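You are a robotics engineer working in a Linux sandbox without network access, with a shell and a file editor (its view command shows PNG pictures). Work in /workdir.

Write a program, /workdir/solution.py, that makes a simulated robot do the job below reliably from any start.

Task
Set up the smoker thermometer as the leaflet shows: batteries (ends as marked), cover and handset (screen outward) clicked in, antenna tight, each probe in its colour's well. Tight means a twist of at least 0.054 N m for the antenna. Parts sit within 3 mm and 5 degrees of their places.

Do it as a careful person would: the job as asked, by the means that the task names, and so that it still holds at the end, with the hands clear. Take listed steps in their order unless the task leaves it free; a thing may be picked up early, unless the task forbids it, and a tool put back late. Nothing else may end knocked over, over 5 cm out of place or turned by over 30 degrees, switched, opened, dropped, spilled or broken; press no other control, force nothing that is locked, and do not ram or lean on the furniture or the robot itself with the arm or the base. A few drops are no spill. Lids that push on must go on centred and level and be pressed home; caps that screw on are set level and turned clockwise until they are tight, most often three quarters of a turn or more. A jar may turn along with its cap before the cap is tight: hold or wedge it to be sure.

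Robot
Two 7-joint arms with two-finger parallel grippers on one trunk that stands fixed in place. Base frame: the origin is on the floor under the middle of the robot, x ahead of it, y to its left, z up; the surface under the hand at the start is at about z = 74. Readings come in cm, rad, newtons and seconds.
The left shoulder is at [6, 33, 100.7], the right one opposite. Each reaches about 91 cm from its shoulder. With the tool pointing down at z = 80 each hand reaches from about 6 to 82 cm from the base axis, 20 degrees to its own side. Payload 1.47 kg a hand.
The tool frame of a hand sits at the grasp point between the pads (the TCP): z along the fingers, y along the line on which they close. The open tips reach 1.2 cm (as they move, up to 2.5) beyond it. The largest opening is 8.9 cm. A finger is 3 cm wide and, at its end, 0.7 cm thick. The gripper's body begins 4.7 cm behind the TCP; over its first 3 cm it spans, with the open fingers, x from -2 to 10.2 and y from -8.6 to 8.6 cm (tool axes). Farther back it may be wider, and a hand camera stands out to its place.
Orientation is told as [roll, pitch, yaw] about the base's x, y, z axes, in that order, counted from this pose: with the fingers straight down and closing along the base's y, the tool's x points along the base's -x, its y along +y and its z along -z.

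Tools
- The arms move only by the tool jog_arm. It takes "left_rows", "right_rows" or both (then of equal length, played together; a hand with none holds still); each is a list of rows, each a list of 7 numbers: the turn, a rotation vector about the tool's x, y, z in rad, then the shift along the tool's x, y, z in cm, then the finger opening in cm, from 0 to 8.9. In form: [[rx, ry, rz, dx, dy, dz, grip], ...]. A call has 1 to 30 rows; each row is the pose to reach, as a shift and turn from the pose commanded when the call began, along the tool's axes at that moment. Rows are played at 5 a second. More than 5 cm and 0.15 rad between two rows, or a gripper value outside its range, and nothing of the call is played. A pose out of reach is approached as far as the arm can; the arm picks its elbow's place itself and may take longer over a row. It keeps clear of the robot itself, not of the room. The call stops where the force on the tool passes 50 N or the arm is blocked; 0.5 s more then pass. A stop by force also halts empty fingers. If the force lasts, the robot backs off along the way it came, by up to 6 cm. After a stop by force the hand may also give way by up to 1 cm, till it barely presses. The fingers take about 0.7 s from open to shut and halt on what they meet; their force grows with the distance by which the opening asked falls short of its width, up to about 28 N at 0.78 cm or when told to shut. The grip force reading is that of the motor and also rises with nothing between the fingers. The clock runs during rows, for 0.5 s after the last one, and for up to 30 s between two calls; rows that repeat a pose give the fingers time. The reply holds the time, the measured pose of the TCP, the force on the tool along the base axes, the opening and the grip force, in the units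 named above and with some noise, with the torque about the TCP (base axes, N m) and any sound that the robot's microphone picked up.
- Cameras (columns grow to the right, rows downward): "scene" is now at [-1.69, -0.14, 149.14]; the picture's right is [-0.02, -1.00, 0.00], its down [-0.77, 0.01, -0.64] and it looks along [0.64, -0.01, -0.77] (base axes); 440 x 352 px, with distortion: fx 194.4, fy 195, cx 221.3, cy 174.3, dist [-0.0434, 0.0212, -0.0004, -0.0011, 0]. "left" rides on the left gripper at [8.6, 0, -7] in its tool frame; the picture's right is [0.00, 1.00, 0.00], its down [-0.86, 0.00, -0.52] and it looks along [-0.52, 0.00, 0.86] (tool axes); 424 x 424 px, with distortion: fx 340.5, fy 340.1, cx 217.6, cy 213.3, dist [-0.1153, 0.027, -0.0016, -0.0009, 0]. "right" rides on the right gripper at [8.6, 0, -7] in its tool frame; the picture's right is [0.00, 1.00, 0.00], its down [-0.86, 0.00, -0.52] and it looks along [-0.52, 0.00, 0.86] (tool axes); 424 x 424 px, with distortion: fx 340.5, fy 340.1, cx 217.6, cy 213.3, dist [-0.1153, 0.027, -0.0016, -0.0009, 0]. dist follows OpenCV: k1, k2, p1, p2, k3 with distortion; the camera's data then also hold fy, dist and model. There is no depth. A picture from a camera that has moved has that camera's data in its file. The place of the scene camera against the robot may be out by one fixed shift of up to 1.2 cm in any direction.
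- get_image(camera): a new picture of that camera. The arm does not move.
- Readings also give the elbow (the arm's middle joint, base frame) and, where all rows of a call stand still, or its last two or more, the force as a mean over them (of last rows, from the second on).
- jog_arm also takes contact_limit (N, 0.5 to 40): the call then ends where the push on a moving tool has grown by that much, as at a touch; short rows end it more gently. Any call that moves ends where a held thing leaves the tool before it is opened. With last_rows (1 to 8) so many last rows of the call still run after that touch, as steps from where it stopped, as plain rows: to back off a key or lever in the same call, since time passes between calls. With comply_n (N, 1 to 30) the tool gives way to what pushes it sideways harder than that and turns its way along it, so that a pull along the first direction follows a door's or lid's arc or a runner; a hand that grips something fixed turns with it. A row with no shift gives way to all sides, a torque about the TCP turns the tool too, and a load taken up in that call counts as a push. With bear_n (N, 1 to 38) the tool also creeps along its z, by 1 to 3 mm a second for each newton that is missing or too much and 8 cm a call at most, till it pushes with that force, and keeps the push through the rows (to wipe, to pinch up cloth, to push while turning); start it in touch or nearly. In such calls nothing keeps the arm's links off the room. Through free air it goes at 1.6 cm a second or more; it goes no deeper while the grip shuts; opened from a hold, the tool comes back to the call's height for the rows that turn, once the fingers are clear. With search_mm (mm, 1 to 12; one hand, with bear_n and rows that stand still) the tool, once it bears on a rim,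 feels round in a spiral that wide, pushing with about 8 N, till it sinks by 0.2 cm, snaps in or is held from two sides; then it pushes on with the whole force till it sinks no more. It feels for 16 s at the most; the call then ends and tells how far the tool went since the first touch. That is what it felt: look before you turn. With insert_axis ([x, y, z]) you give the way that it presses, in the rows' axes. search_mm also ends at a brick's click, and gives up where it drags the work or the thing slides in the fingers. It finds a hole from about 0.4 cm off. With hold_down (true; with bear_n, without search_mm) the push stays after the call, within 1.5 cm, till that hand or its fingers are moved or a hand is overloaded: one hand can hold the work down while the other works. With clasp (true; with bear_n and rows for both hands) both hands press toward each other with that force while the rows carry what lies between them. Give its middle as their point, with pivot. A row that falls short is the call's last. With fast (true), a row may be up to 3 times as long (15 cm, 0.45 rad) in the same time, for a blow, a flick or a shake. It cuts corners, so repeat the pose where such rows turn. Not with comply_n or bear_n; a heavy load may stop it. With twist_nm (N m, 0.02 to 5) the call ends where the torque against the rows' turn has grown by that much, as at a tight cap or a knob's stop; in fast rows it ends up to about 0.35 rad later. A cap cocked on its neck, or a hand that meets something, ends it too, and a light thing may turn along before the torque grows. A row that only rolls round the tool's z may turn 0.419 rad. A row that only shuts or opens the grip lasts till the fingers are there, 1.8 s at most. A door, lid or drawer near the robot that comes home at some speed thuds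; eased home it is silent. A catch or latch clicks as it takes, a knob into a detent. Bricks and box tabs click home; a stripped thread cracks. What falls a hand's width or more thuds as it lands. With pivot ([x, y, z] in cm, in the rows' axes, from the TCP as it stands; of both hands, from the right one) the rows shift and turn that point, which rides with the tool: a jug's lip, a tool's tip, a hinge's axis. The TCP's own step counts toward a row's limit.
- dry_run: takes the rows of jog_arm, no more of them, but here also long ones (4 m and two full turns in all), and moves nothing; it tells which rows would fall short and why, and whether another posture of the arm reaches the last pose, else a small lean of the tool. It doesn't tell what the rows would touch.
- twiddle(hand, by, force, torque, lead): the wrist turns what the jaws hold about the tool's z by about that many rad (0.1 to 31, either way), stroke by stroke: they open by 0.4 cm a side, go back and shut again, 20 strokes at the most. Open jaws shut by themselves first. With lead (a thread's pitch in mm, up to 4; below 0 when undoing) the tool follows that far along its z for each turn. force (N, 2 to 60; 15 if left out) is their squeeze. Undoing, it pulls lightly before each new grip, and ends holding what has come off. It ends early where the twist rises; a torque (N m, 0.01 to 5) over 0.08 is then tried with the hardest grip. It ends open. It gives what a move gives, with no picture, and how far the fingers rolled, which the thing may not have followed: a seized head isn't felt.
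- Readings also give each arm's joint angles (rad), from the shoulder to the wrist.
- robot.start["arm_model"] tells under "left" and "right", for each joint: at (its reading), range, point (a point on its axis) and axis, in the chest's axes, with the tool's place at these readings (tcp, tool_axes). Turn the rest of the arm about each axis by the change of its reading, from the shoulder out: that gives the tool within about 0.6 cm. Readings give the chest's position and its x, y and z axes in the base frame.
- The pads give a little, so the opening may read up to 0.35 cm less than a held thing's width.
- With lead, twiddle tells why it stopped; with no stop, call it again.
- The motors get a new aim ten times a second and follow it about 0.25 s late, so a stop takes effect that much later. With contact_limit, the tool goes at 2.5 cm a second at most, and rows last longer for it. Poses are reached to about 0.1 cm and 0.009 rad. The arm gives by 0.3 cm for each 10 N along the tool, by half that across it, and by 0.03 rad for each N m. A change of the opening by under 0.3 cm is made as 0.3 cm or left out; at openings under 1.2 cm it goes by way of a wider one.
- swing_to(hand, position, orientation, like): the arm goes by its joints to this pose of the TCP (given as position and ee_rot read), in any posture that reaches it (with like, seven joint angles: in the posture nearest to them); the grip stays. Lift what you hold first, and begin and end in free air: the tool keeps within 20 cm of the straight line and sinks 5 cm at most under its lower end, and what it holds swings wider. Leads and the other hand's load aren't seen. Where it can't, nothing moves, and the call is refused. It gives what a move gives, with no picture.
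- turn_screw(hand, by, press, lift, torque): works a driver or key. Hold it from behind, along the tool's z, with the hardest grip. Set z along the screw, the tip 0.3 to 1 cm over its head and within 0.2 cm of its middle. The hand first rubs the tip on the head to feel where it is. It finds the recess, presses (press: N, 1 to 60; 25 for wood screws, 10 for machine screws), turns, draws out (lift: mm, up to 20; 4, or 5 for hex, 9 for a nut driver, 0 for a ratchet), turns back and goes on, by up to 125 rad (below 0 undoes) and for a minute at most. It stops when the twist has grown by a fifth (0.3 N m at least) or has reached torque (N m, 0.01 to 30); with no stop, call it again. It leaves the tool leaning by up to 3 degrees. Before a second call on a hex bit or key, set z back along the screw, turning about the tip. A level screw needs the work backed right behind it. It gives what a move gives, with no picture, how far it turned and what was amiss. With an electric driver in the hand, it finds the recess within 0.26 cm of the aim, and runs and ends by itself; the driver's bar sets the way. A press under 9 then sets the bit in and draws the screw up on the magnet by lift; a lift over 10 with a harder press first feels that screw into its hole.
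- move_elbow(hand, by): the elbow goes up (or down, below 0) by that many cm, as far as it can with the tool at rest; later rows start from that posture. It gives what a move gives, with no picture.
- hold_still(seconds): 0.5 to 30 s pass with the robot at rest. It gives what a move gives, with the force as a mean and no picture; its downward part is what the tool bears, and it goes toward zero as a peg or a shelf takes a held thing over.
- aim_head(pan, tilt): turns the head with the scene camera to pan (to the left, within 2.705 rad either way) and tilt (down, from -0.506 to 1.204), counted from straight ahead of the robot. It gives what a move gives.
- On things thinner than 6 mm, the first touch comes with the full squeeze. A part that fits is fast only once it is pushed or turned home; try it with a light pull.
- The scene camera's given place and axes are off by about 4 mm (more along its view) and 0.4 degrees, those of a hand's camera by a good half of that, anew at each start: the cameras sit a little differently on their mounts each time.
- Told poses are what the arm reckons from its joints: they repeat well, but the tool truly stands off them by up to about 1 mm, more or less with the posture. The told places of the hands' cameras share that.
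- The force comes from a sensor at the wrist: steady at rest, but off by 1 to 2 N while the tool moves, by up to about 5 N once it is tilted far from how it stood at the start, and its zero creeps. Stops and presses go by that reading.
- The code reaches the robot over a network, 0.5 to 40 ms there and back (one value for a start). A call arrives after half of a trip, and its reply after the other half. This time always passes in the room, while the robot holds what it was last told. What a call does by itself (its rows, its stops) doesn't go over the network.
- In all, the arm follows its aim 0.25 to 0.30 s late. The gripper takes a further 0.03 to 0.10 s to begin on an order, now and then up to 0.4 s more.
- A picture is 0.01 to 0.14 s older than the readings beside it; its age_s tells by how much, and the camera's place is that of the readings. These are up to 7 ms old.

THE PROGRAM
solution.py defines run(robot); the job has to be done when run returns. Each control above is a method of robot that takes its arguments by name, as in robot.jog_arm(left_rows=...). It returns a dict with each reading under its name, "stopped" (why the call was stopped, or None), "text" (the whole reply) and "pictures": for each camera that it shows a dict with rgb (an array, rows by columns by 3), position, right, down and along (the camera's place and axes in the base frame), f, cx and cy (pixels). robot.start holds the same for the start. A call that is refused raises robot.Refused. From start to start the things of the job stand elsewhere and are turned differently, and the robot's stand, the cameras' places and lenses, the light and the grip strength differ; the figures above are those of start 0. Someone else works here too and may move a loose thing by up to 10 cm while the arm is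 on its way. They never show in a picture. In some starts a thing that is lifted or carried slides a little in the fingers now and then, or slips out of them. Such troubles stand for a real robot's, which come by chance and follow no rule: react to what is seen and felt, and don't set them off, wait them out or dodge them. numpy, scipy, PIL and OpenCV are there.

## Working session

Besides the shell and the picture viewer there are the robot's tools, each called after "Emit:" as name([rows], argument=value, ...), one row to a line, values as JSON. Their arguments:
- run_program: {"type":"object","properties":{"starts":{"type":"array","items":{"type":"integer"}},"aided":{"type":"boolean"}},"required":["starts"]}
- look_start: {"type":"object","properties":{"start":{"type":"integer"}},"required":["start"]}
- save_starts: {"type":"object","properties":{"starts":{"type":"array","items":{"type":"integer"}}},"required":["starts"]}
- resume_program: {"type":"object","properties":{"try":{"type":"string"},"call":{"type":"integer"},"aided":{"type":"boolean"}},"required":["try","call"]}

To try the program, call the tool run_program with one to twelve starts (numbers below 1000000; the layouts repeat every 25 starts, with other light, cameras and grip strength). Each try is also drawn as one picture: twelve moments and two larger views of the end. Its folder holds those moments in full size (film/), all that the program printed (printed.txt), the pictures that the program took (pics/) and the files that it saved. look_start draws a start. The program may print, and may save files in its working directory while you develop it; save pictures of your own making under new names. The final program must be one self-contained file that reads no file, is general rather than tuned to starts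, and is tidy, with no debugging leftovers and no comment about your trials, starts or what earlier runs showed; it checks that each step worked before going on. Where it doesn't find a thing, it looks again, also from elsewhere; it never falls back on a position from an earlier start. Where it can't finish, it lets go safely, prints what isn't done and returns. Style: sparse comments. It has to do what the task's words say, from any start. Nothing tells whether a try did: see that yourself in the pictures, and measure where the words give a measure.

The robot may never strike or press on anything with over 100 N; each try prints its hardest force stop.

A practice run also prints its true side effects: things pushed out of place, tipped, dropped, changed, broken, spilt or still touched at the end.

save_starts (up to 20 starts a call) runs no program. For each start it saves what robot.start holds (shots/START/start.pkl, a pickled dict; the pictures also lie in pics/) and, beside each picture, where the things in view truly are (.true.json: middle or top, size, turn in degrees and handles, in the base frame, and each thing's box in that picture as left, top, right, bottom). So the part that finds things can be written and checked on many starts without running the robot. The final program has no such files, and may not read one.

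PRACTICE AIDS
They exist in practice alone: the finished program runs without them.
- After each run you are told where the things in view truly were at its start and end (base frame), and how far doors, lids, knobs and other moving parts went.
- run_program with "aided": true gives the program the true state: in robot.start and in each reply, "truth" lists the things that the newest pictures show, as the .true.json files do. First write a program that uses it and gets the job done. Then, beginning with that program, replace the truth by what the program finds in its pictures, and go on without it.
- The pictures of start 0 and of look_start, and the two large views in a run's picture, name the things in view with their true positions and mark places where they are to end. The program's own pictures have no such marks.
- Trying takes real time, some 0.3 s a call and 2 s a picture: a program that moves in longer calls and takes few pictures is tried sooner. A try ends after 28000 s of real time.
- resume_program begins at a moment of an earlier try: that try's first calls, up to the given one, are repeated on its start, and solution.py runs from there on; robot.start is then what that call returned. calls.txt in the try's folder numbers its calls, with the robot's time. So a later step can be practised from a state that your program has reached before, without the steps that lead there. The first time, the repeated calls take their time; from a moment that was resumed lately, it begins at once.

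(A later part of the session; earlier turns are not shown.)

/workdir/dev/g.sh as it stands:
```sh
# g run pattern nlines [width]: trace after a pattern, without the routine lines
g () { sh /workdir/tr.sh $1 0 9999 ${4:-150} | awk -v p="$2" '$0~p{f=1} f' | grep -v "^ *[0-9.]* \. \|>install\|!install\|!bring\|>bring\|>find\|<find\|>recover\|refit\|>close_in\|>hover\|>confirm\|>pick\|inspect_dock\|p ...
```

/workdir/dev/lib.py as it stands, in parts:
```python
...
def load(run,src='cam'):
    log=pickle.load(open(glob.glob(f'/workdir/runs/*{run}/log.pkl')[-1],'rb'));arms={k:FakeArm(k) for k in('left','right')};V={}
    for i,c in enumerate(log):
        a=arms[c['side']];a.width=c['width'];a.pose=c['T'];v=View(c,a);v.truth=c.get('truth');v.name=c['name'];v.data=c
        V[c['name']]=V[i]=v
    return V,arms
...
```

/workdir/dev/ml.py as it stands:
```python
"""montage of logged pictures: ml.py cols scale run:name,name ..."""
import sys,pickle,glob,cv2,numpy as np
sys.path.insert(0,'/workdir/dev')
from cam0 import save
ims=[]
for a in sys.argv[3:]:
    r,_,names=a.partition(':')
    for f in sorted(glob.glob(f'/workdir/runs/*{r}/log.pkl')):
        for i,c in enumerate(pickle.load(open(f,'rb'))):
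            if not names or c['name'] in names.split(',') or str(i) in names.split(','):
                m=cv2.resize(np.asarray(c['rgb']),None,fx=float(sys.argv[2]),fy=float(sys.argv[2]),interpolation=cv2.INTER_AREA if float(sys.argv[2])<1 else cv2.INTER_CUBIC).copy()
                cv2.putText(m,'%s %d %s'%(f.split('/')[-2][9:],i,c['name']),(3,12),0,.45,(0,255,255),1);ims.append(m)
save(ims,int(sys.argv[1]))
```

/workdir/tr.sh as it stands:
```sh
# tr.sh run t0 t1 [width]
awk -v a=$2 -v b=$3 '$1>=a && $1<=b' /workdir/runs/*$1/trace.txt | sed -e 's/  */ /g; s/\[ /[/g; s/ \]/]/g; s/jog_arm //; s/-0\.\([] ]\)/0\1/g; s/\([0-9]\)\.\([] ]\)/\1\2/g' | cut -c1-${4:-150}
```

```bash
cd /workdir; sh tr.sh 048_start277 770 812 170 | grep -v "plan_pick Choice(inf"; cd dev; rm -f ../v/a.png; python ml.py 4 0.8 048_start269:75,77,83,86 048_start275:55,57,58,60
```

```text
 791.4 . r 1 p[73.42 -30.52 92.03] w2.97 F[0.7 0.1 0.4] 
 792.7 . swing_to r p[76.36 -23.21 83.98] w2.97 F[0.3 0 -0.3] 
 792.7 picture 69 right
 792.7 >confirm red probe view69
 792.7 <confirm None T([80.11 -13.6 74.75] x[0 0 -1] z[-0.26 -0.97 0])
 793.8 . r 1 p[76.36 -23.26 83.98] w0.00 F[0.4 0.1 0.1] 
 793.8 >close_in right T([77.39 -23.5 78.11] x[0 -1 0.04] z[0.17 -0.05 -0.98])
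 795.2 . r 4 p[76.82 -23.3 81.55] w0.00 F[0.3 0.2 -0.1] 
 797.0 . r 6 3.5 p[77.21 -23.46 79.31] w0.00 F[0.5 0.2 -0.2] 
 799.0 . r 7 3 p[77.37 -23.54 78.14] w0.00 F[0.8 0 -0.2] 
 799.0 <close_in True 
 800.3 . r 7 2.5 p[77.37 -23.54 77.96] w0.00 F[0.2 0 0.2] stopped in row 4 (right hand): the force on the tool changed by as much as was asked; the commanded pose now lie
 801.4 . r 6 2.5 p[77.38 -23.55 77.96] w0.00 F[0.9 0 0.4] stopped in row 3 (right hand): the force on the tool changed by as much as was asked; the commanded pose now lie
 805.1 . r 30 p[77.4 -27.78 77.99] w0.00 F[-0.3 -0.2 2.6] stopped in row 16 (right hand): the force on the tool passed its limit at 50 N (the readings are from after the 
 806.0 . r 1 p[77.38 -27.63 78.55] w0.00 F[0.3 0 -0.3] 
 807.5 . r 4 p[76.67 -27.43 83.02] w0.00 F[0.4 -0.1 0] 
 807.5 >find red probe
 807.5 >inspect red probe [77.46 -27.33 74.75] [T([80.16 -17.24 74.75] x[0 0 -1] z[-0.26 -0.97 0])]
 809.7 . swing_to r p[74.66 -22.39 96.61] w0.00 F[0.4 -0.2 0] 
 810.6 . swing_to r p[74.71 -22.35 91.72] w0.00 F[0.6 -0.1 -0.6] 
```

View /workdir/v/a.png

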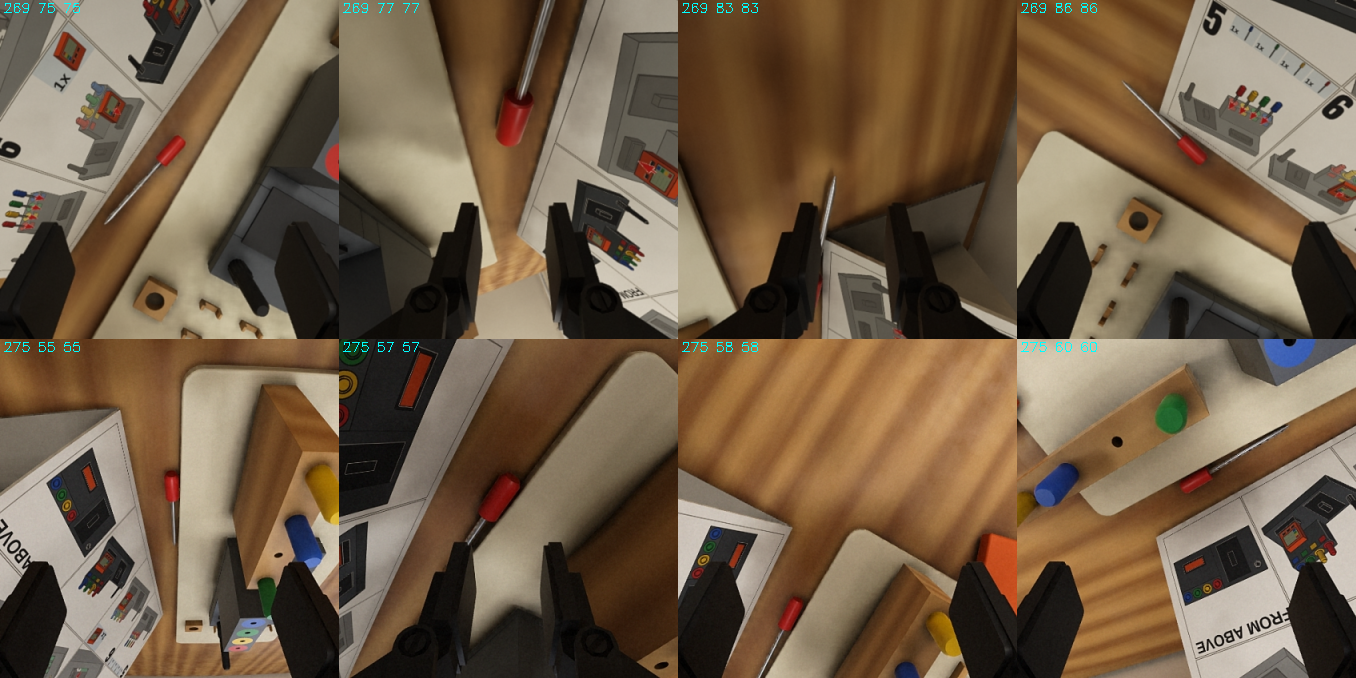

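```bash
cd /workdir; . dev/g.sh; g 048_start271 "INJECT drop red" 9; echo; g 048_start274 "INJECT drop red" 40 | grep -v "<inspect False" | cut -c1-100| head -20; echo; g 048_start266 "INJECT drop red" 60 | grep -v "inspect red\|close_in" | head -24; python - <<'E'
import pickle
for r in ('271','274','266'):
    log=pickle.load(open(f'runs/048_start{r}/log.pkl','rb'));last=None
    for n,c in enumerate(log):
        for t in c['truth'] or []:
            if t['name']=='red probe' and n>40:
                k=tuple(round(x) for x in t['centre'])
                if k!=last: print(r,n,t['centre'],t.get('yaw'),t.get('tilt'));last=k
E
```

```text
 575.7 INJECT drop red probe u 0.58
 579.9 !line_up Slipped('the red probe slipped')
p51 p52  586.9 >inspect red probe [79.15 12.61 76]
p53 p54  599.2 <inspect True T([79.97 23.3 75] z[-0.05 -1 -0.03])
 599.2 !pick Trouble('no way to grasp the red probe')
p55  620.7 >inspect red probe [79.46 12.87 74.68] [T([79.97 23.3 75] z[-0.05 -1 -0.03])]
p56 p57  624.4 <inspect True T([80.08 23.29 73.81] z[-0.05 -1 0.08])
 624.4 !pick Trouble('no way to grasp the red probe')
p58  639.2 >inspect red probe [79.52 12.89 74.67] [T([80.08 23.29 73.81] z[-0.05 -1 0.08])]

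 543.1 INJECT drop red probe u 0.36
 546.3 !line_up Slipped('the red probe slipped')
p46  551.4 >inspect red probe [63.58 -13 86.09] [T([63.59 -7.01 75.63] z[0 0 1]),T([63.58 -11.01 75.
 559.9 >inspect red probe [63.59 -7 86.08] [T([63.59 -7.01 75.63] z[0 0 1])]
 559.9 >inspect red probe [63.58 -11 86.08] [T([63.58 -11.01 75.63] z[0 0 1])]
 559.9 >inspect red probe [63.57 -15 86.09] [T([63.57 -15.01 75.64] z[0 0 1])]
 559.9 >inspect red probe [63.56 -19 86.1] [T([63.56 -19.01 75.65] z[0 0 1])]
p49  562.5 >inspect red probe [73.23 -3.46 76]
p52  586.5 >inspect red probe [73.42 -2.64 76]
p55 p56 p57 p58 p59 p60 p61 p62 p63 p64 p65 p66 p67 p68 p69 p70  655.3 !find Lost('the red probe is 
 655.3 >finish 

 521.7 INJECT drop red probe u 0.39
 525.9 !line_up Slipped('the red probe slipped')
p46 p47  541.4 <inspect False None
 541.4 <inspect False None
 541.4 <inspect False None
 541.4 <inspect False None
 541.4 <inspect False None
p49 p50  558.4 <inspect True T([72.86 13.45 74.86] z[0.06 -1 -0.01])
 558.4 <plan_pick Choice(22.3 left T([73.07 2.67 76.99] z[0.17 0.02 -0.98]) open 2.2) 
p51  563.2 <confirm None T([72.96 13.45 74.75] z[0.05 -1 0])
 563.2 <plan_pick Choice(21.1 left T([73.09 2.69 77.01] z[0.17 0.01 -0.98]) open 2.2) 
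 573.5 !pick Trouble('the fingers met something on the way to the red probe')
p53 p54  580.6 <inspect True T([72.87 13.47 74.85] z[0.06 -1 -0.01])
 580.6 <plan_pick Choice(19.3 left T([73.04 3.1 77.03] z[0.17 0.02 -0.98]) open 2.2) 
p55  584.0 <confirm None T([72.96 13.46 74.75] z[0.05 -1 0])
 584.0 <plan_pick Choice(18.9 left T([73.08 3.11 77.01] z[0.17 0.01 -0.98]) open 2.2) 
 594.3 !pick Trouble('the fingers met something on the way to the red probe')
p57 p58  601.5 <inspect True T([72.9 13.49 74.8] z[0.05 -1 0])
 601.5 <plan_pick Choice(18.6 left T([73.05 3.52 77.03] z[0.17 0.01 -0.98]) open 2.2) 
p59  605.4 <confirm None T([72.94 13.48 74.75] z[0.05 -1 0])
 605.4 <plan_pick Choice(18.3 left T([73.06 3.53 77.01] z[0.17 0.01 -0.98]) open 2.2) 
 615.7 !pick Trouble('the fingers met something on the way to the red probe')
p61 p62  622.7 <inspect True T([72.88 13.47 74.93] z[0.06 -1 -0.01])
 622.7 <plan_pick Choice(19.1 left T([73.13 2.29 77.05] z[0.17 0.02 -0.98]) open 2.2) 
271 41 [68.7, -11.0, 81.6] -90.0 0
271 51 [79.6, 17.3, 74.7] 179.0 90
274 41 [63.7, -11.0, 81.6] -90.0 0
274 46 [69.6, -3.7, 75.7] 110.0 100
266 41 [63.7, -16.0, 81.6] -90.0 0
266 45 [73.2, 7.5, 74.7] -177.0 90
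266 75 [73.0, 6.7, 74.7] -176.0 90
266 82 [73.8, 1.9, 74.7] -178.0 90
266 86 [36.1, 7.6, 74.7] -135.0 90
266 89 [63.0, 2.7, 94.0] -106.0 1
266 90 [63.0, 2.8, 82.9] -106.0 0
```

```bash
cd /workdir; sh tr.sh 048_start266 563 574 150 | grep " \. " ; cd dev; rm -f ../v/a.png; python ml.py 4 0.8 048_start271:53,54,57 048_start274:49,50,52 048_start266:50,51
```

```text
 563.2 . swing_to l p[72.55 2.63 83.95] w2.96 F[-0.3 1.5 -1.2] 
 564.6 . l 1 p[72.52 2.59 83.96] w2.16 F[-0.4 0.2 -0.2] 
 566.1 . l 5 p[72.44 2.64 80.44] w2.16 F[-0.2 0.3 -0.4] 
 567.9 . l 6 3.5 p[72.95 2.69 78.24] w2.16 F[-0.2 0.2 -0.3] 
 570.0 . l 7 3 p[73.08 2.71 77.37] w2.16 F[-0.6 0.7 0.4] stopped in row 7 (left hand): the force on the tool changed by as much as was asked; the comm
 571.0 . l 2 3 p[73.07 2.7 77.36] w2.16 F[-0.4 0.3 0.2] stopped in row 2 (left hand): the force on the tool changed by as much as was asked; the comma
 572.0 . l 2 p[73.07 2.71 77.47] w2.16 F[-0.5 0.2 -0.4] 
 573.5 . l 4 p[72.23 2.67 81.85] w2.16 F[-0.3 0 -0.4] 
```

View /workdir/v/a.png

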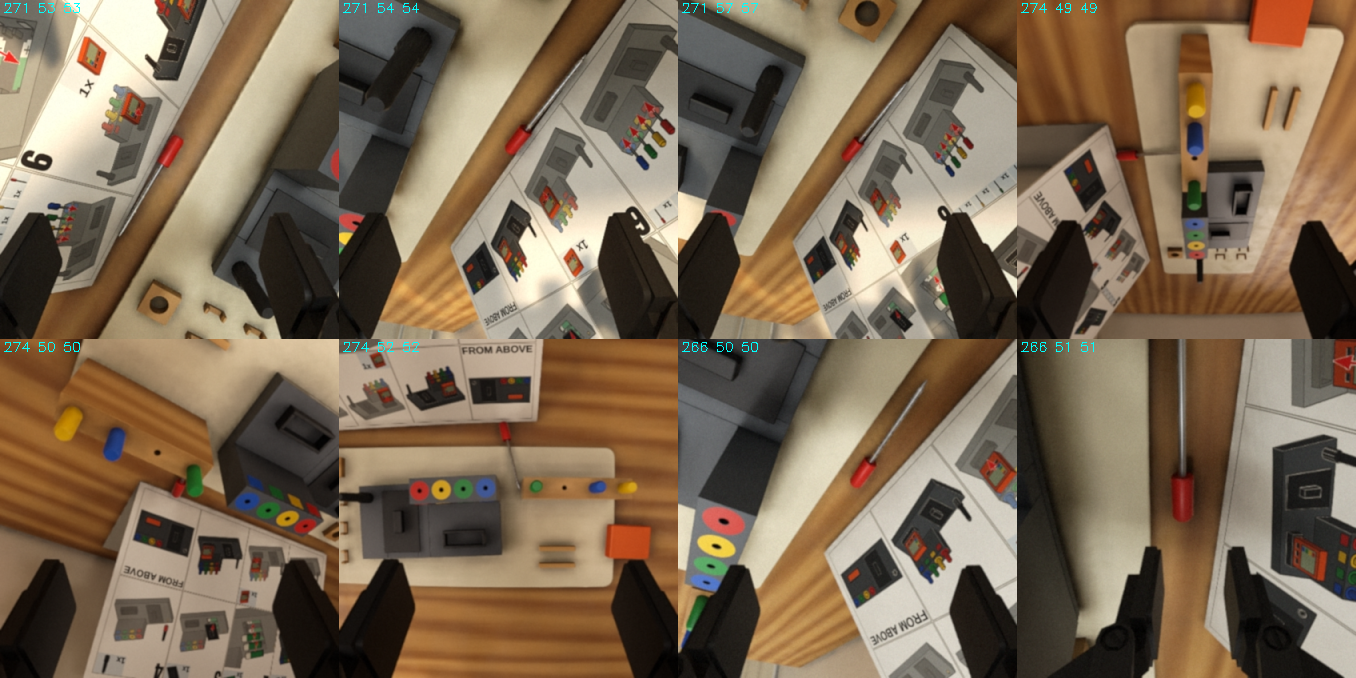

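```bash
cd /workdir && ls && cat b.sh && wc -l src/*.py && cat src/z_dev.py
```

```text
b.sh
dev
pics
runs
shots
solution.py
src
start0
tools_truth.py
tr.sh
v
cd /workdir; if [ "$1" = final ]; then cat src/[a-y]_*.py > solution.py; else cat src/[a-z]_*.py > solution.py; fi; python -m py_compile solution.py && rm -rf __pycache__
   168 src/a_geometry.py
   120 src/b_models.py
   275 src/c_arm.py
   281 src/d_vision.py
   194 src/e_parts.py
   259 src/f_recognition.py
   267 src/g_world.py
   209 src/h_planning.py
   496 src/i_job.py
   100 src/z_dev.py
  2369 total


# ---- development tracing
import pickle, time, traceback
_log, _pics, _depth, _job = open('trace.txt', 'w'), [], [0], []
np.set_printoptions(suppress=True, precision=2, linewidth=200)
def _fmt(a):
    if isinstance(a, Part): return a.name
    if isinstance(a, Arm): return a.side
    if isinstance(a, Choice): return 'Choice(%.1f %s %s open %s)' % (a.cost, _fmt(a.arm), _fmt(a.tool), a.grasp and round(a.grasp.opening,1))
    if isinstance(a, View): return 'view%d' % getattr(a, 'n', -1)
    if isinstance(a, Grasp): return 'grasp'
    if isinstance(a, np.ndarray) and a.shape == (4, 4): return 'T(%s x%s z%s)' % (a[:3, 3], a[:3, 0], a[:3, 2])
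    if isinstance(a, np.ndarray) and a.size > 7: return 'arr'
    if isinstance(a, (list, tuple)): return '[' + ','.join(map(_fmt, a[:4])) + ']'
    if isinstance(a, (float, np.floating)): return '%.2f' % a
    return str(a)[:60]
_height = Job.height
def _say(s):
    _log.write('%6.1f %s%s\n' % (_job[0].last['time_s'] if _job else 0, ' ' * _depth[0], s)); _log.flush()
def _wrap(f, name, after=None, quiet=False):
    def g(*a, **k):
        shown = [x for x in a if not isinstance(x, World)]
        if not quiet: _say('>%s %s' % (name, ' '.join(map(_fmt, shown))))
        _depth[0] += 1
        try: r = f(*a, **k)
        except Exception as e:
            _depth[0] -= 1; _say('!%s %r' % (name, e)); raise
        _depth[0] -= 1
        if r is not None or after: _say('<%s %s %s' % (name, _fmt(r), after(*a) if after else ''))
        return r
    return g
for _n in 'survey find_dock take let_go hover pick nudge examine close_in lay_down hand_over line_up bring poke screw tighten install recover finish'.split():
    setattr(Job, _n, _wrap(getattr(Job, _n), _n))
for _n in 'plan_pick plan_nudge plan_handover plan_rest plan_poke twist'.split():
    setattr(Job, _n, _wrap(getattr(Job, _n), _n, quiet=True))
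for _n in 'find inspect inspect_dock confirm'.split():
    setattr(Job, _n, _wrap(getattr(Job, _n), _n, lambda s, p, *a: _fmt(p.place)))
Job.insert = _wrap(Job.insert, 'insert')
Job.refit_dock = _wrap(Job.refit_dock, 'refit_dock', lambda s, *a: _fmt(s.dock), True)
Arm.press = _wrap(Arm.press, 'press')
held_pose = _wrap(held_pose, 'held_pose', lambda p, *a: 'was %s' % _fmt(p.held), True)
slid_pose = _wrap(slid_pose, 'slid_pose', None, True)
Job.try_spot = _wrap(Job.try_spot, 'try_spot', lambda s, a, t: '%.2f' % _height(s, a.part), True)
Arm.feel_round = _wrap(Arm.feel_round, 'feel_round')
Job.seated = _wrap(Job.seated, 'seated', lambda s, p: p.name, True)
_picture = Arm.picture
def _pic(self):
    data = self.bot.robot.get_image(camera=self.side)
    d = data['pictures'][self.side]; v = View(d, self); v.n = len(_pics)
    _pics.append(dict(d, rgb=np.asarray(d['rgb']), side=self.side, T=self.pose, width=self.width, name=str(v.n), truth=data.get('truth'),
                      camera=self.camera, gains=self.gains, dock=self.bot.dock, board=self.bot.board, leaflet=self.bot.leaflet,
                      parts=[(p.name, p.place, p.held if p.holder else None, p.holder and p.holder.side) for p in self.bot.parts]))
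    _say('picture %d %s' % (v.n, self.side))
    return v
Arm.picture = _pic
_call, _count = World.call, [0]
def _traced(self, name, **k):
    if not _job: _job.append(self)
    try: r = _call(self, name, **k); _count[0] += 1
    except Refusal as e:
        _say('REFUSED %s %s like %s from %s: %s' % (name, np.array(k.get('position', 0)), np.array(k.get('like', 0)), np.array(self.last[k.get('hand', 'left') + '_joint angles']), str(e)[:300])); raise
    s = k.get('hand') or ('left' if 'left_rows' in k else 'right')
    heard = [l for l in r['text'].splitlines() if l.startswith('heard')]
    _say('. %s %s %s %s p%s w%.2f F%s %s %s' % (name, s[0], len(k.get(s + '_rows', '')) or '', k.get('contact_limit', ''), np.array(r[s + '_position']), r[s + '_grip_width'],
         np.array(r[s + '_force']).round(1), (r['stopped'] or '')[:150], ' '.join(heard)))
    if name == 'twiddle': _say(r['text'][:300].replace('\n', ' | '))
    return r
World.call = _traced
_run = run
def run(robot):
    t = time.process_time()
    try: _run(robot)
    except Exception:
        _say(traceback.format_exc()); print(traceback.format_exc()[-700:])
    pickle.dump(_pics, open('log.pkl', 'wb'))
    print('t %.0f cpu %.0f pics %d calls %d' % (_job[0].last['time_s'], time.process_time() - t, len(_pics), _count[0]))

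# ---- fault injection
FAULTS = 'BP'
_swing = Arm.swing
_rng = [None]
def _faulty(self, goal, q, splits=4):
    part = self.part
    if _rng[0] is None:
        _rng[0] = np.random.default_rng(int(abs(sum(self.bot.robot.start['pictures']['scene']['position'])) * 1e4))
        kinds = {}
        for p in self.bot.parts: kinds.setdefault(type(p).__name__[0], []).append(p)
    if part and splits == 4 and type(part).__name__[0] in FAULTS and type(part) not in _dropped and distance(goal, self.aim) > 6:
        _dropped.add(type(part))
        u = _rng[0].uniform(0.05, 0.9)
        half = self.joints + u * (q - self.joints)
        _swing(self, self.chain.forward(half)[0], half)
        _say('INJECT drop %s u %.2f' % (part.name, u))
        self.bot.call('jog_arm', **{self.side + '_rows': [[0, 0, 0, 0, 0, 0, min(self.width + 1.0, 8.9)]] * 3})
        self.bot.call('jog_arm', **{self.side + '_rows': [[0, 0, 0, 0, 0, 0, 0]]})
        self.command('hold_still', seconds=0.5)
    return _swing(self, goal, q, splits)
_dropped = set()
Arm.swing = _faulty
```

```bash
cd /workdir && cat src/a_geometry.py src/b_models.py
```

```text
"""Sets up the smoker thermometer: batteries, cover, antenna, probes, handset.

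Lengths are in cm. Poses are 4x4 matrices. The dock's and the board's frames have their origin on
the board's top under the dock's middle, x toward the well tower and y toward the battery bay.
"""
from collections import namedtuple
from functools import lru_cache
from itertools import product

import cv2
import numpy as np
from scipy.spatial.transform import Rotation

X, Y, Z = np.eye(3)
DOWN = np.diag([-1.0, 1.0, -1.0])
DEG = np.pi / 180
TABLE_Z = 74.0


class Trouble(Exception):
    """A step did not work."""


class Slipped(Trouble):
    """A held part left the fingers."""


class Refusal(Trouble):
    """The robot refused a call and did not move."""


class DockMoved(Trouble):
    """The dock has to be looked for anew."""


class Lost(Trouble):
    """A part was looked for everywhere in vain."""


# ---------------------------------------------------------------- geometry

def unit(v):
    return v / (np.linalg.norm(v, axis=-1, keepdims=True) + 1e-12)


def rot(v):
    return cv2.Rodrigues(np.asarray(v, float))[0]


def rotvec(R):
    return Rotation.from_matrix(R[:3, :3]).as_rotvec()


def pose(R=np.eye(3), p=(0, 0, 0)):
    T = np.eye(4)
    T[:3, :3], T[:3, 3] = R, p
    return T


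def shift(p):
    return pose(p=p)


def raised(T, height):
    return shift(height * Z) @ T


def turn(v):
    return pose(rot(v))


def inv(T):
    return pose(T[:3, :3].T, -T[:3, :3].T @ T[:3, 3])


def apply(T, P):
    return np.asarray(P, float) @ T[:3, :3].T + T[:3, 3]


def frame(x, z, p):
    """The pose at p with exactly this x axis and a z axis as near to z as can be."""
    x = unit(np.asarray(x, float))
    y = unit(np.cross(z, x))
    return pose(np.c_[x, y, np.cross(x, y)], p)


def pointing_down(yaw, pitch=0.0, roll=0.0):
    return rot(yaw * Z) @ rot(pitch * Y) @ rot(roll * X) @ DOWN


def roll_pitch_yaw(T):
    yaw = heading(T[:3, :3] @ DOWN)
    R = rot(-yaw * Z) @ T[:3, :3] @ DOWN
    return [float(a) for a in (np.arctan2(-R[1, 2], R[1, 1]), np.arctan2(-R[2, 0], R[0, 0]), yaw)]


def heading(T):
    return np.arctan2(T[1, 0], T[0, 0])


def angle_between(A, B):
    return np.arccos(np.clip((np.trace(A[:3, :3].T @ B[:3, :3]) - 1) / 2, -1, 1))


def distance(A, B):
    return np.linalg.norm(A[:3, 3] - B[:3, 3])


def lean(T):
    """How far a tool leans from pointing straight down."""
    return np.arccos(np.clip(-T[2, 2], -1, 1))


def boxes(*spans):
    """Boxes from (x0, x1, y0, y1, z0, z1); each is held as three axes, a middle and half sizes."""
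    S = np.array(spans, float).reshape(-1, 3, 2)
    axes = np.broadcast_to(np.eye(3), (len(S), 3, 3))
    return np.concatenate([axes, S.mean(2)[:, None], abs(np.diff(S))[:, None, :, 0] / 2], 1)


def moved(T, B):
    out = B.copy()
    out[:, :4] = B[:, :4] @ T[:3, :3].T
    out[:, 3] += T[:3, 3]
    return out


def grown(B, margin):
    out = B.copy()
    out[:, 4] += margin
    return out


def corners(B):
    signs = np.array(list(product((-1, 1), repeat=3)))
    return B[:, None, 3] + (signs * B[:, None, 4]) @ B[:, :3]


def gap(A, B, far=4.0):
    """A lower bound on the distance between two sets of boxes, below 0 where they overlap."""
    d = B[None, :, 3] - A[:, None, 3]
    reach_a, reach_b = (abs(S[:, :3] * S[:, 4, :, None]).sum(1) for S in (A, B))
    i, j = np.nonzero((abs(d) - reach_a[:, None] - reach_b[None]).max(2) < far)
    if not len(i):
        return far
    a, b = A[i], B[j]
    crossed = unit(np.cross(a[:, :3, None], b[:, None, :3]).reshape(-1, 9, 3) + 1e-6 * Z)
    axes = np.concatenate([a[:, :3], b[:, :3], crossed], 1)
    apart = abs(axes @ d[i, j][:, :, None])
    for s in (a, b):
        apart -= abs(axes @ s[:, :3].transpose(0, 2, 1)) @ s[:, 4, :, None]
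    return min(far, apart.max(1).min())


def ray_hits(origins, directions, B):
    """How far each ray runs till it enters each box and till it leaves it."""
    o = np.einsum('bij,nbj->nbi', B[:, :3], np.atleast_2d(origins)[:, None] - B[:, 3])
    d = np.einsum('bij,nj->nbi', B[:, :3], np.atleast_2d(directions))
    d = np.where(abs(d) < 1e-9, 1e-9, d)
    a, b = (-B[:, 4] - o) / d, (B[:, 4] - o) / d
    return np.minimum(a, b).max(2), np.maximum(a, b).min(2)


def hidden(P, eye, B):
    P = np.atleast_2d(P)
    enter, leave = ray_hits(P, unit(eye - P), B)
    way = np.linalg.norm(eye - P, axis=1)[:, None]
    return ((leave > np.maximum(enter, 0) + 0.08) & (enter < way)).any(1)


# ---------------------------------------------------------------- shapes

OPEN = 8.9


def tip_reach(width):
    """How far the fingertips stand beyond the TCP."""
    return np.sqrt(5.5 ** 2 - (width / 2 - 0.9) ** 2) - 3.0


@lru_cache(256)
def gripper(wide, narrow=None):
    """Boxes round the gripper while its opening goes from wide to narrow."""
    narrow = wide if narrow is None else narrow
    tip, back = tip_reach(narrow), tip_reach(wide)
    spans = [(-2, 3.2, -5.3, 5.3, -7.7, -4.7), (-3.8, 3.8, -5.3, 5.3, -15, -7.7), (-4.3, 4.3, -4.3, 4.3, -22, -15),
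             (7.5, 11.4, -1.6, 1.6, -9.8, -6.1), (3.2, 9, -1.2, 1.2, -12.5, -8), (-5.7, -3.2, -1.8, 1.8, -11.7, -7.8)]
    for s in (-1, 1):
        inner, outer = s * narrow / 2, s * wide / 2
        spans += [(-1.5, 1.5, inner, outer + s * 0.7, back - 1.2, tip),
                  (-1.5, 1.5, inner, outer + s * 1.3, back - 4.3, tip - 1.2),
                  (-1, 1, inner, outer + s * 3, back - 6, tip - 4.3),
                  (-0.8, 0.8, inner, s * (5.5 + 0.4 * wide), -8, -3.3)]
    return boxes(*spans)


BOARD_THICKNESS = 1.2
DECK, TOWER_TOP = 2.8, 10.5
SLOTS, BAY_Y, BAY_FLOOR = (2.7, -2.7, 0.0), 4.5, 1.2
WELLS = {colour: np.array([4.3, -1.45 - 2.9 * i, TOWER_TOP])
         for i, colour in enumerate(('red', 'yellow', 'green', 'blue'))}
STUD = np.array([4.0, 9.8, DECK])
POCKET = np.array([-3.0, -5.85, DECK])

DOCK_BASE = boxes((-6, 6, -11.5, 1.9, 0, DECK), (-6, 6, 7.15, 11.5, 0, DECK), (-6, -4.6, 1.9, 7.15, 0, DECK),
                  (4.6, 6, 1.9, 7.15, 0, DECK), (-6, 6, 1.9, 7.15, 0, BAY_FLOOR))
DOCK_TOP = boxes((2.58, 6, -11.5, -0.05, DECK, TOWER_TOP), (-4.38, -1.65, -9.1, -2.6, DECK, 4.33),
                 (3.75, 4.25, 9.55, 10.05, DECK, 3.7))
WELL_MARKS = {colour: boxes((x - 1.3, x + 1.3, y - 1.3, y + 1.3, z - 0.1, z), (2.5, 2.6, y - 1, y + 1, 8.4, 10.2))
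              for colour, (x, y, z) in WELLS.items()}
FLOORS = boxes((-12, 12, -31, 31, -BOARD_THICKNESS, 0), (-150, 150, -150, 150, -20, -BOARD_THICKNESS))
WALLS = boxes((-150, 150, 65, 150, -20, 150), (38, 150, -150, 150, -20, 150), (17, 150, -150, 150, 70, 150))
UNEXPLORED = boxes((0, 150, -99, 99, 0, TABLE_Z + 16), (72, 150, -99, 99, 0, TABLE_Z + 28), (0, 150, 55, 99, 0, 200))
FIXTURES = boxes((3.1, 5.9, -30.2, -14.9, 0, 9.15), (6.7, 10.3, 15.7, 19.3, 0, 1.3),
                 (-5.5, -4.7, -24, -18, 0, 1), (-8.3, -7.5, -24, -18, 0, 1),
                 *[(x + a, x + b, y - 0.23, y + 0.23, 0, z) for x in (-7.1, -2.1, 2.9) for y in (15.6, 19.4)
                   for a, b, z in ((-1.15, -0.75, 1.47), (-0.75, 0.75, 0.35), (0.75, 1.15, 1.47))])

# The leaflet's frame lies under its ridge; its printed side faces -x.
LEAFLET_FACE = frame([0, -1, 0], [-26.5, 0, 9.65], [-4.825, 0, 13.25])
LEAFLET = np.vstack([moved(LEAFLET_FACE, boxes((-21, 21, -14.1, 14.1, -6, 0))), boxes((0, 9.65, -21, 21, 0, 26.5))])

# Where to look for loose parts, and where to lay one down, in the board's frame.
AREAS = [(-3, 25), (11, 10), (-4, -23), (-14, 2), (-20, 26), (-20, -26), (14, 32), (12, -14), (0, 46), (0, -46),
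         (-28, 0)]
RESTING_PLACES = [(-20, y) for y in (0, 8, -8, 16, -16, 24, -24)]

# Directions in RGB along which a piece stands out from its surroundings.
TONES = {'dark': (-1, -1, -1), 'light': (1, 1, 1), 'paper': (0, 0.3, 1),
         'red': (1, -0.6, -0.4), 'yellow': (0.15, 0.4, -1), 'green': (-0.6, 1, -0.4), 'blue': (-0.7, -0.1, 1),
         'orange': (0.6, -1, 0.3), 'any': (0, 0, 0), 'faint': (0, 0, 0), 'needle': (0, 0, 0)}
# Ranges of hue, saturation and value.
SHADES = {'red': [((-15, 0.42, 50), (10, 1, 999))], 'orange': [((10, 0.5, 45), (24.5, 1, 999))],
          'yellow': [((39, 0.62, 70), (70, 1, 999)), ((35, 0.82, 55), (70, 1, 999))],
          'green': [((90, 0.25, 25), (170, 1, 999))], 'blue': [((200, 0.35, 45), (245, 1, 999))],
          'paper': [((-30, 0, 90), (330, 0.3, 999))],
          'dark': [((-30, 0, 0), (330, 0.36, 85)), ((-30, 0, 0), (330, 1, 42))]}

Piece = namedtuple('Piece', 'points tone normal mute spacing')
Band = namedtuple('Band', 'radius z0 z1 tone')
Body = namedtuple('Body', 'pieces blocks')


def solid(points, tone, mute=None, spacing=6):
    """A convex piece; edges between muted points are left out."""
    points = np.array(points, float).reshape(-1, 3)
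    return Piece(points, tone, None, mute(points) if mute else np.zeros(len(points), bool), spacing)


def block(span, tone, mute=None, spacing=6):
    return solid(corners(boxes(span)), tone, mute, spacing)


def patch(points, tone, normal=Z):
    return solid(points, tone)._replace(normal=normal)


def ring(radius, middle, n=24):
    angles = np.arange(n) * 2 * np.pi / n
    return middle + radius * np.c_[np.cos(angles), np.sin(angles), 0 * angles]


def lathe(*profile):
    return np.vstack([ring(radius, z * Z) for radius, z in profile])


def chamfered(B, by):
    return np.vstack([corners(grown(B, -inset))[0] for inset in by * (1 - np.eye(3))])


def oblong(x0, x1, y0, y1, z):
    return [(x, y, z) for x in (x0, x1) for y in (y0, y1)]


def dock_body(bay_open=True):
    pieces = [block((-6, 6, -11.5, 11.5, 0.3, DECK), 'dark', lambda P: P[:, 2] < 1, 12),
              block((2.58, 6, -11.5, -0.05, DECK, TOWER_TOP), 'dark', None, 12)]
    for colour, well in WELLS.items():
        square = [(2.58, well[1] + y, z) for y in (-0.93, 0.93) for z in (8.49, 10.16)]
        pieces += [patch(ring(1.26, well), colour), patch(square, colour, -X)]
    if bay_open:
        pieces += [patch(oblong(x - 0.53, x + 0.53, 2.8, 6.3, BAY_FLOOR), 'light') for x in SLOTS]
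        pieces.append(patch(oblong(-4.6, 4.6, 1.9, 7.15, DECK), 'dark'))
    return Body(pieces, np.vstack([DOCK_BASE, DOCK_TOP]))


def fingers(width):
    return grown(gripper(width)[6:], 0.2)
```

```bash
cd /workdir && cat src/c_arm.py
```

```text
# ---------------------------------------------------------------- arms

class Chain:
    """Kinematics of one arm."""

    def __init__(self, model, chest):
        self.rest = np.array(model['at'])
        self.low, self.high = np.array(model['range']).T + [[0.02], [-0.02]]
        self.points = apply(chest, model['point'])
        self.axes = unit(np.array(model['axis']) @ chest[:3, :3].T)
        axes = Rotation.from_matrix(np.array(model['tool_axes']).T).as_matrix()
        self.tool = chest @ pose(axes, model['tcp'])
        shoulder, elbow, wrist = self.points[[0, 3, 5]]
        self.shoulder = shoulder
        self.length = np.linalg.norm(elbow - shoulder) + np.linalg.norm(wrist - elbow)
        offset = apply(inv(self.tool), wrist)
        self.wrist_back, self.wrist_out = -offset[2], np.hypot(*offset[:2])

    def forward(self, q):
        R, p = np.eye(3), np.zeros(3)
        axes, points = np.empty((2, 7, 3))
        for i in range(7):
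            axes[i], points[i] = R @ self.axes[i], R @ self.points[i] + p
            R = R @ rot(self.axes[i] * (q[i] - self.rest[i]))
            p = points[i] - R @ self.points[i]
        T = pose(R, p) @ self.tool
        return T, np.vstack([np.cross(axes, T[:3, 3] - points).T, 20 * axes.T]), points

    def inverse(self, q, goal, steps=25):
        for _ in range(steps):
            T, J, _ = self.forward(q)
            miss = np.r_[goal[:3, 3] - T[:3, 3], 20 * rotvec(goal @ inv(T))]
            if np.linalg.norm(miss) < 0.02:
                break
            dq = J.T @ np.linalg.solve(J @ J.T + 0.5 * np.eye(6), miss)
            q = np.clip(q + dq * min(1, 0.5 / abs(dq).max()), self.low, self.high)
        return q, np.linalg.norm(miss)

    def slack(self, T):
        """How much farther the arm could stretch with the tool at T."""
        d = apply(inv(T), self.shoulder)
        return self.length - np.hypot(np.hypot(*d[:2]) - self.wrist_out, d[2] + self.wrist_back)

    def guess(self, T):
        d = T[:3, 3] - 20 * T[:3, 2] - self.shoulder
        bearing = np.arctan2(d[1], d[0])
        x = rot(np.cross(T[:3, 2], -Z)) @ T[:3, 0]
        roll = (np.arctan2(x[1], x[0]) - bearing + np.pi) % (2 * np.pi) - np.pi
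        sense = np.sign(self.axes[0, 2])
        return np.array([bearing * sense, 0.3, 0, 1.5, 0, 1.2, -roll * sense])

    def posture(self, T):
        """Joint angles for T with the elbow up, or None."""
        if self.slack(T) < 0.8:
            return None
        seed = self.guess(T)
        for roll in (seed[6], -seed[6] if abs(seed[6]) > 2 else 0):
            q = self.inverse(np.r_[seed[:6], np.clip(roll, -2.7, 2.7)], T)[0]
            for _ in range(4):
                idle = np.linalg.svd(self.forward(q)[1])[2][-1]
                if abs(idle[2]) > 0.15 and abs(q[2]) > 0.02:
                    q = self.inverse(q - idle * np.clip(q[2] / idle[2], -0.4, 0.4), T)[0]
            q, miss = self.inverse(q, T)
            if miss < 0.1:
                return q
        return None

    def links(self, q):
        """Boxes round the forearm and the wrist."""
        points = self.forward(q)[2]
        out = []
        for a, b in ((points[3], points[5]), (points[5], points[6])):
            span = boxes((-4, np.linalg.norm(b - a) + 4, -5, 5, -5, 5))
            out.append(moved(frame(b - a, Z + 0.01 * X, a), span))
        return np.vstack(out)


class Arm:
    def __init__(self, bot, side):
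        self.bot, self.side = bot, side
        start = bot.last
        chest = pose(np.array(start['chest axes']).T, start['chest position'])
        self.chain = Chain(start['arm_model'][side], chest)
        self.aim = self.pose
        self.grip = OPEN
        self.part = self.gripped = self.gripped_width = None
        self.camera = inv(self.pose) @ camera_pose(start['pictures'][side])
        self.gains = np.ones(3)
        self.home = pose(pointing_down(np.pi), self.chain.shoulder + [24, 0.24 * self.chain.shoulder[1], 8])

    def read(self, name):
        return np.array(self.bot.last[f'{self.side}_{name}'], float)

    @property
    def pose(self):
        roll, pitch, yaw = self.read('ee_rot')
        return pose(pointing_down(yaw, pitch, roll), self.read('position'))

    @property
    def width(self):
        return float(self.read('grip_width'))

    @property
    def joints(self):
        return self.read('joint angles')

    def solids(self, T):
        load = moved(self.part.held, self.part.shape) if self.part else boxes()
        return moved(T, np.vstack([gripper(round(self.width, 1)), load]))

    def command(self, name, **arguments):
        reply = self.bot.call(name, **arguments)
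        if self.part and reply['stopped'] and 'as was asked' not in reply['stopped']:
            self.bot.call('hold_still', seconds=0.5)
        if self.part and abs(self.width - self.gripped) > 0.5:
            self.aim = self.pose
            raise Slipped(f'the {self.part.name} slipped')
        return reply

    def play(self, poses, **options):
        """Runs through the poses; tells whether it got to the end."""
        for k in range(0, len(poses), 30):
            batch, origin = poses[k:k + 30], self.aim
            rows = [[*rotvec(T), *T[:3, 3], self.grip] for T in inv(origin) @ np.array(batch)]
            reply = self.command('jog_arm', **{f'{self.side}_rows': np.array(rows).tolist()}, **options)
            self.aim = batch[-1]
            if 'out of reach' in reply['text']:
                self.aim = self.pose
                return False
            if reply['stopped']:
                way, now = self.aim[:3, 3] - origin[:3, 3], self.pose
                if 'contact_limit' in options and angle_between(origin, self.aim) < 0.01:
                    along = unit(way) * (unit(way) @ (now[:3, 3] - origin[:3, 3]))
                    self.aim = shift(along) @ origin
                else:
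                    self.aim = now
                return False
        return True

    def line(self, goal, step=2.5, rest=0, **options):
        start = self.aim
        way, spin = goal[:3, 3] - start[:3, 3], rotvec(goal @ inv(start))
        n = int(max(1, np.ceil(np.linalg.norm(way) / step), np.ceil(np.linalg.norm(spin) / 0.12)))
        poses = [pose(rot(spin * u) @ start[:3, :3], start[:3, 3] + way * u) for u in np.arange(1, n + 1) / n]
        return self.play(poses + [goal] * rest, **options)

    def exactly(self, goal):
        """The aim that brings the tool to a near goal, given how far it stands off its present aim."""
        return goal @ inv(self.pose) @ self.aim

    def step(self, way, **options):
        return self.line(shift(way) @ self.aim, **options)

    def touch(self, goal, force=2.5, step=0.2):
        """Moves to the goal unless it meets something, twice at the same place; tells whether it did."""
        met = None
        for _ in range(4):
            if self.line(goal, step, contact_limit=force):
                return False
            if met is not None and distance(met, self.pose) < 0.15:
                break
            met = self.pose
        return True

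    def lower(self, depth):
        """Goes down, slowly at both ends, till it meets something; tells whether it did."""
        stages = [(1.4, 0.2), (depth - 2.6, 0.45), (1.2, 0.2)] if depth > 3.5 else [(depth, 0.2)]
        return any(self.touch(raised(self.aim, -way), 2.5 if step < 0.3 else 3.5, step) for way, step in stages)

    def back_off(self, way=4.5):
        self.line(self.aim @ shift(-way * Z), step=1.2)

    def set_grip(self, width):
        if width != self.grip:
            self.grip = width
            self.play([self.aim])

    def press(self, force, depth):
        """Pushes down, yielding sideways, till a click, that force or that depth; tells whether it clicked."""
        start, origin, zero = self.aim, self.pose, self.read('force')
        outward = unit((start[:3, 3] - self.chain.shoulder) * [1, 1, 0])
        offset, clicks = np.zeros(3), self.bot.clicks
        for _ in range(14):
            felt, gone = self.read('force') - zero, (self.pose - origin)[:3, 3]
            if felt[2] > force - 1 or -gone[2] > depth or np.hypot(*gone[:2]) > 0.35 or self.bot.clicks > clicks:
                break
            more = min(force - felt[2] + 0.5, 6 if felt[2] > 1.5 else 4)
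            offset += [0.03 * felt[0], 0.03 * felt[1], -0.07 * more]
            # The arm's give carries the tool outward under load.
            creep = 0.026 * (max(felt[2], 0) + (more if felt[2] > 1.5 else more / 2))
            self.play([shift(offset - creep * outward) @ start] * 3)
        self.line(pose(start[:3, :3], self.pose[:3, 3]), rest=1)
        return self.bot.clicks > clicks

    def feel_round(self):
        """Bears lightly on a rim and circles till the held part sinks in."""
        self.command('jog_arm', **{f'{self.side}_rows': [[0, 0, 0, 0, 0, 0, self.grip]] * 2}, bear_n=4, search_mm=4,
                     insert_axis=(-self.aim[2, :3]).tolist())
        self.aim = pose(self.aim[:3, :3], self.pose[:3, 3])

    def drag(self, way):
        """Bears lightly on what lies under the fingertips and draws it along."""
        self.lower(1.2)
        self.line(shift(way) @ self.aim, step=0.3, bear_n=4)
        self.aim = self.pose

    def joint_path(self, q0, q1):
        n = int(max(2, np.ceil(abs(q1 - q0)[:6].max() / 0.05), np.ceil(abs(q1 - q0)[6] / 0.1)))
        return q0 + (q1 - q0) * np.linspace(0, 1, n + 1)[:, None]

    def clearance(self, qs, obstacles):
        return min(gap(np.vstack([self.solids(self.chain.forward(q)[0]), self.chain.links(q)]), obstacles)
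                   for q in qs)

    def swing(self, goal, q, splits=4):
        """Goes straight by the joints, in shorter legs if the whole way is refused."""
        try:
            reply = self.command('swing_to', hand=self.side, position=goal[:3, 3].tolist(),
                                 orientation=roll_pitch_yaw(goal), like=q.tolist())
        except Refusal:
            half = (self.joints + q) / 2
            legs = ((self.chain.forward(half)[0], half), (goal, q))
            return splits > 0 and all(self.swing(*leg, splits - 1) for leg in legs)
        self.aim = self.pose if reply['stopped'] else goal
        return not reply['stopped']

    def above(self, T, rise, level):
        """T raised, drawn in as far as the reach needs, and with the tool upright if level."""
        R = T[:3, :3]
        if level:
            tilt = np.cross(R[:, 2], -Z)
            R = rot(unit(tilt) * np.arccos(np.clip(-R[2, 2], -1, 1))) @ R
        out = pose(R, T[:3, 3] + rise * Z)
        inward = unit((self.chain.shoulder - T[:3, 3]) * [1, 1, 0])
        for _ in range(30):
            if self.chain.slack(out) > 1.5:
                break
            out = shift(inward) @ out
        return out

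    def travel(self, goal):
        """Goes to the goal through free air."""
        self.bot.make_room(self)
        if distance(goal, self.aim) < 2.5 and angle_between(goal, self.aim) < 0.15:
            self.line(self.exactly(goal), step=0.8, rest=1)
            return
        obstacles = self.bot.obstacles(self)
        q_goal = self.chain.posture(goal)
        if q_goal is None:
            raise Trouble('a pose is out of reach')
        routes = [(0, 0, False), (0, 5, False), (5, 0, False), (5, 5, False), (11, 11, False),
                  (4, 4, True), (11, 11, True), (20, 20, False), (20, 20, True), (30, 30, False)]
        floor = self.aim[2, 3]
        for room, (leave, arrive, level) in product((2.0, 0.7), routes):
            leave = leave and max(floor + leave - self.aim[2, 3], 0.1)
            stops = [self.above(T, rise, level) for T, rise in ((self.aim, leave), (goal, arrive)) if rise]
            qs = [self.joints] + [self.chain.posture(T) for T in stops] + [q_goal]
            for rise, end, stop, k in ((leave, self.joints, 0, 1), (arrive, q_goal, -1, -2)):
                if rise and not level:
                    q, miss = self.chain.inverse(end, stops[stop])
                    qs[k] = q if miss < 0.1 else qs[k]
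            if any(q is None for q in qs):
                continue
            need = min(room, self.clearance([qs[0], qs[-1]], obstacles) - 0.3)
            if any(self.clearance(self.joint_path(a, b), obstacles) < need for a, b in zip(qs, qs[1:])):
                continue
            if all(self.swing(T, q) for T, q in zip(stops + [goal], qs[1:])):
                return
        raise Trouble('found no free way for the arm')

    def picture(self):
        data = self.bot.robot.get_image(camera=self.side)['pictures'][self.side]
        return View(data, self)
```

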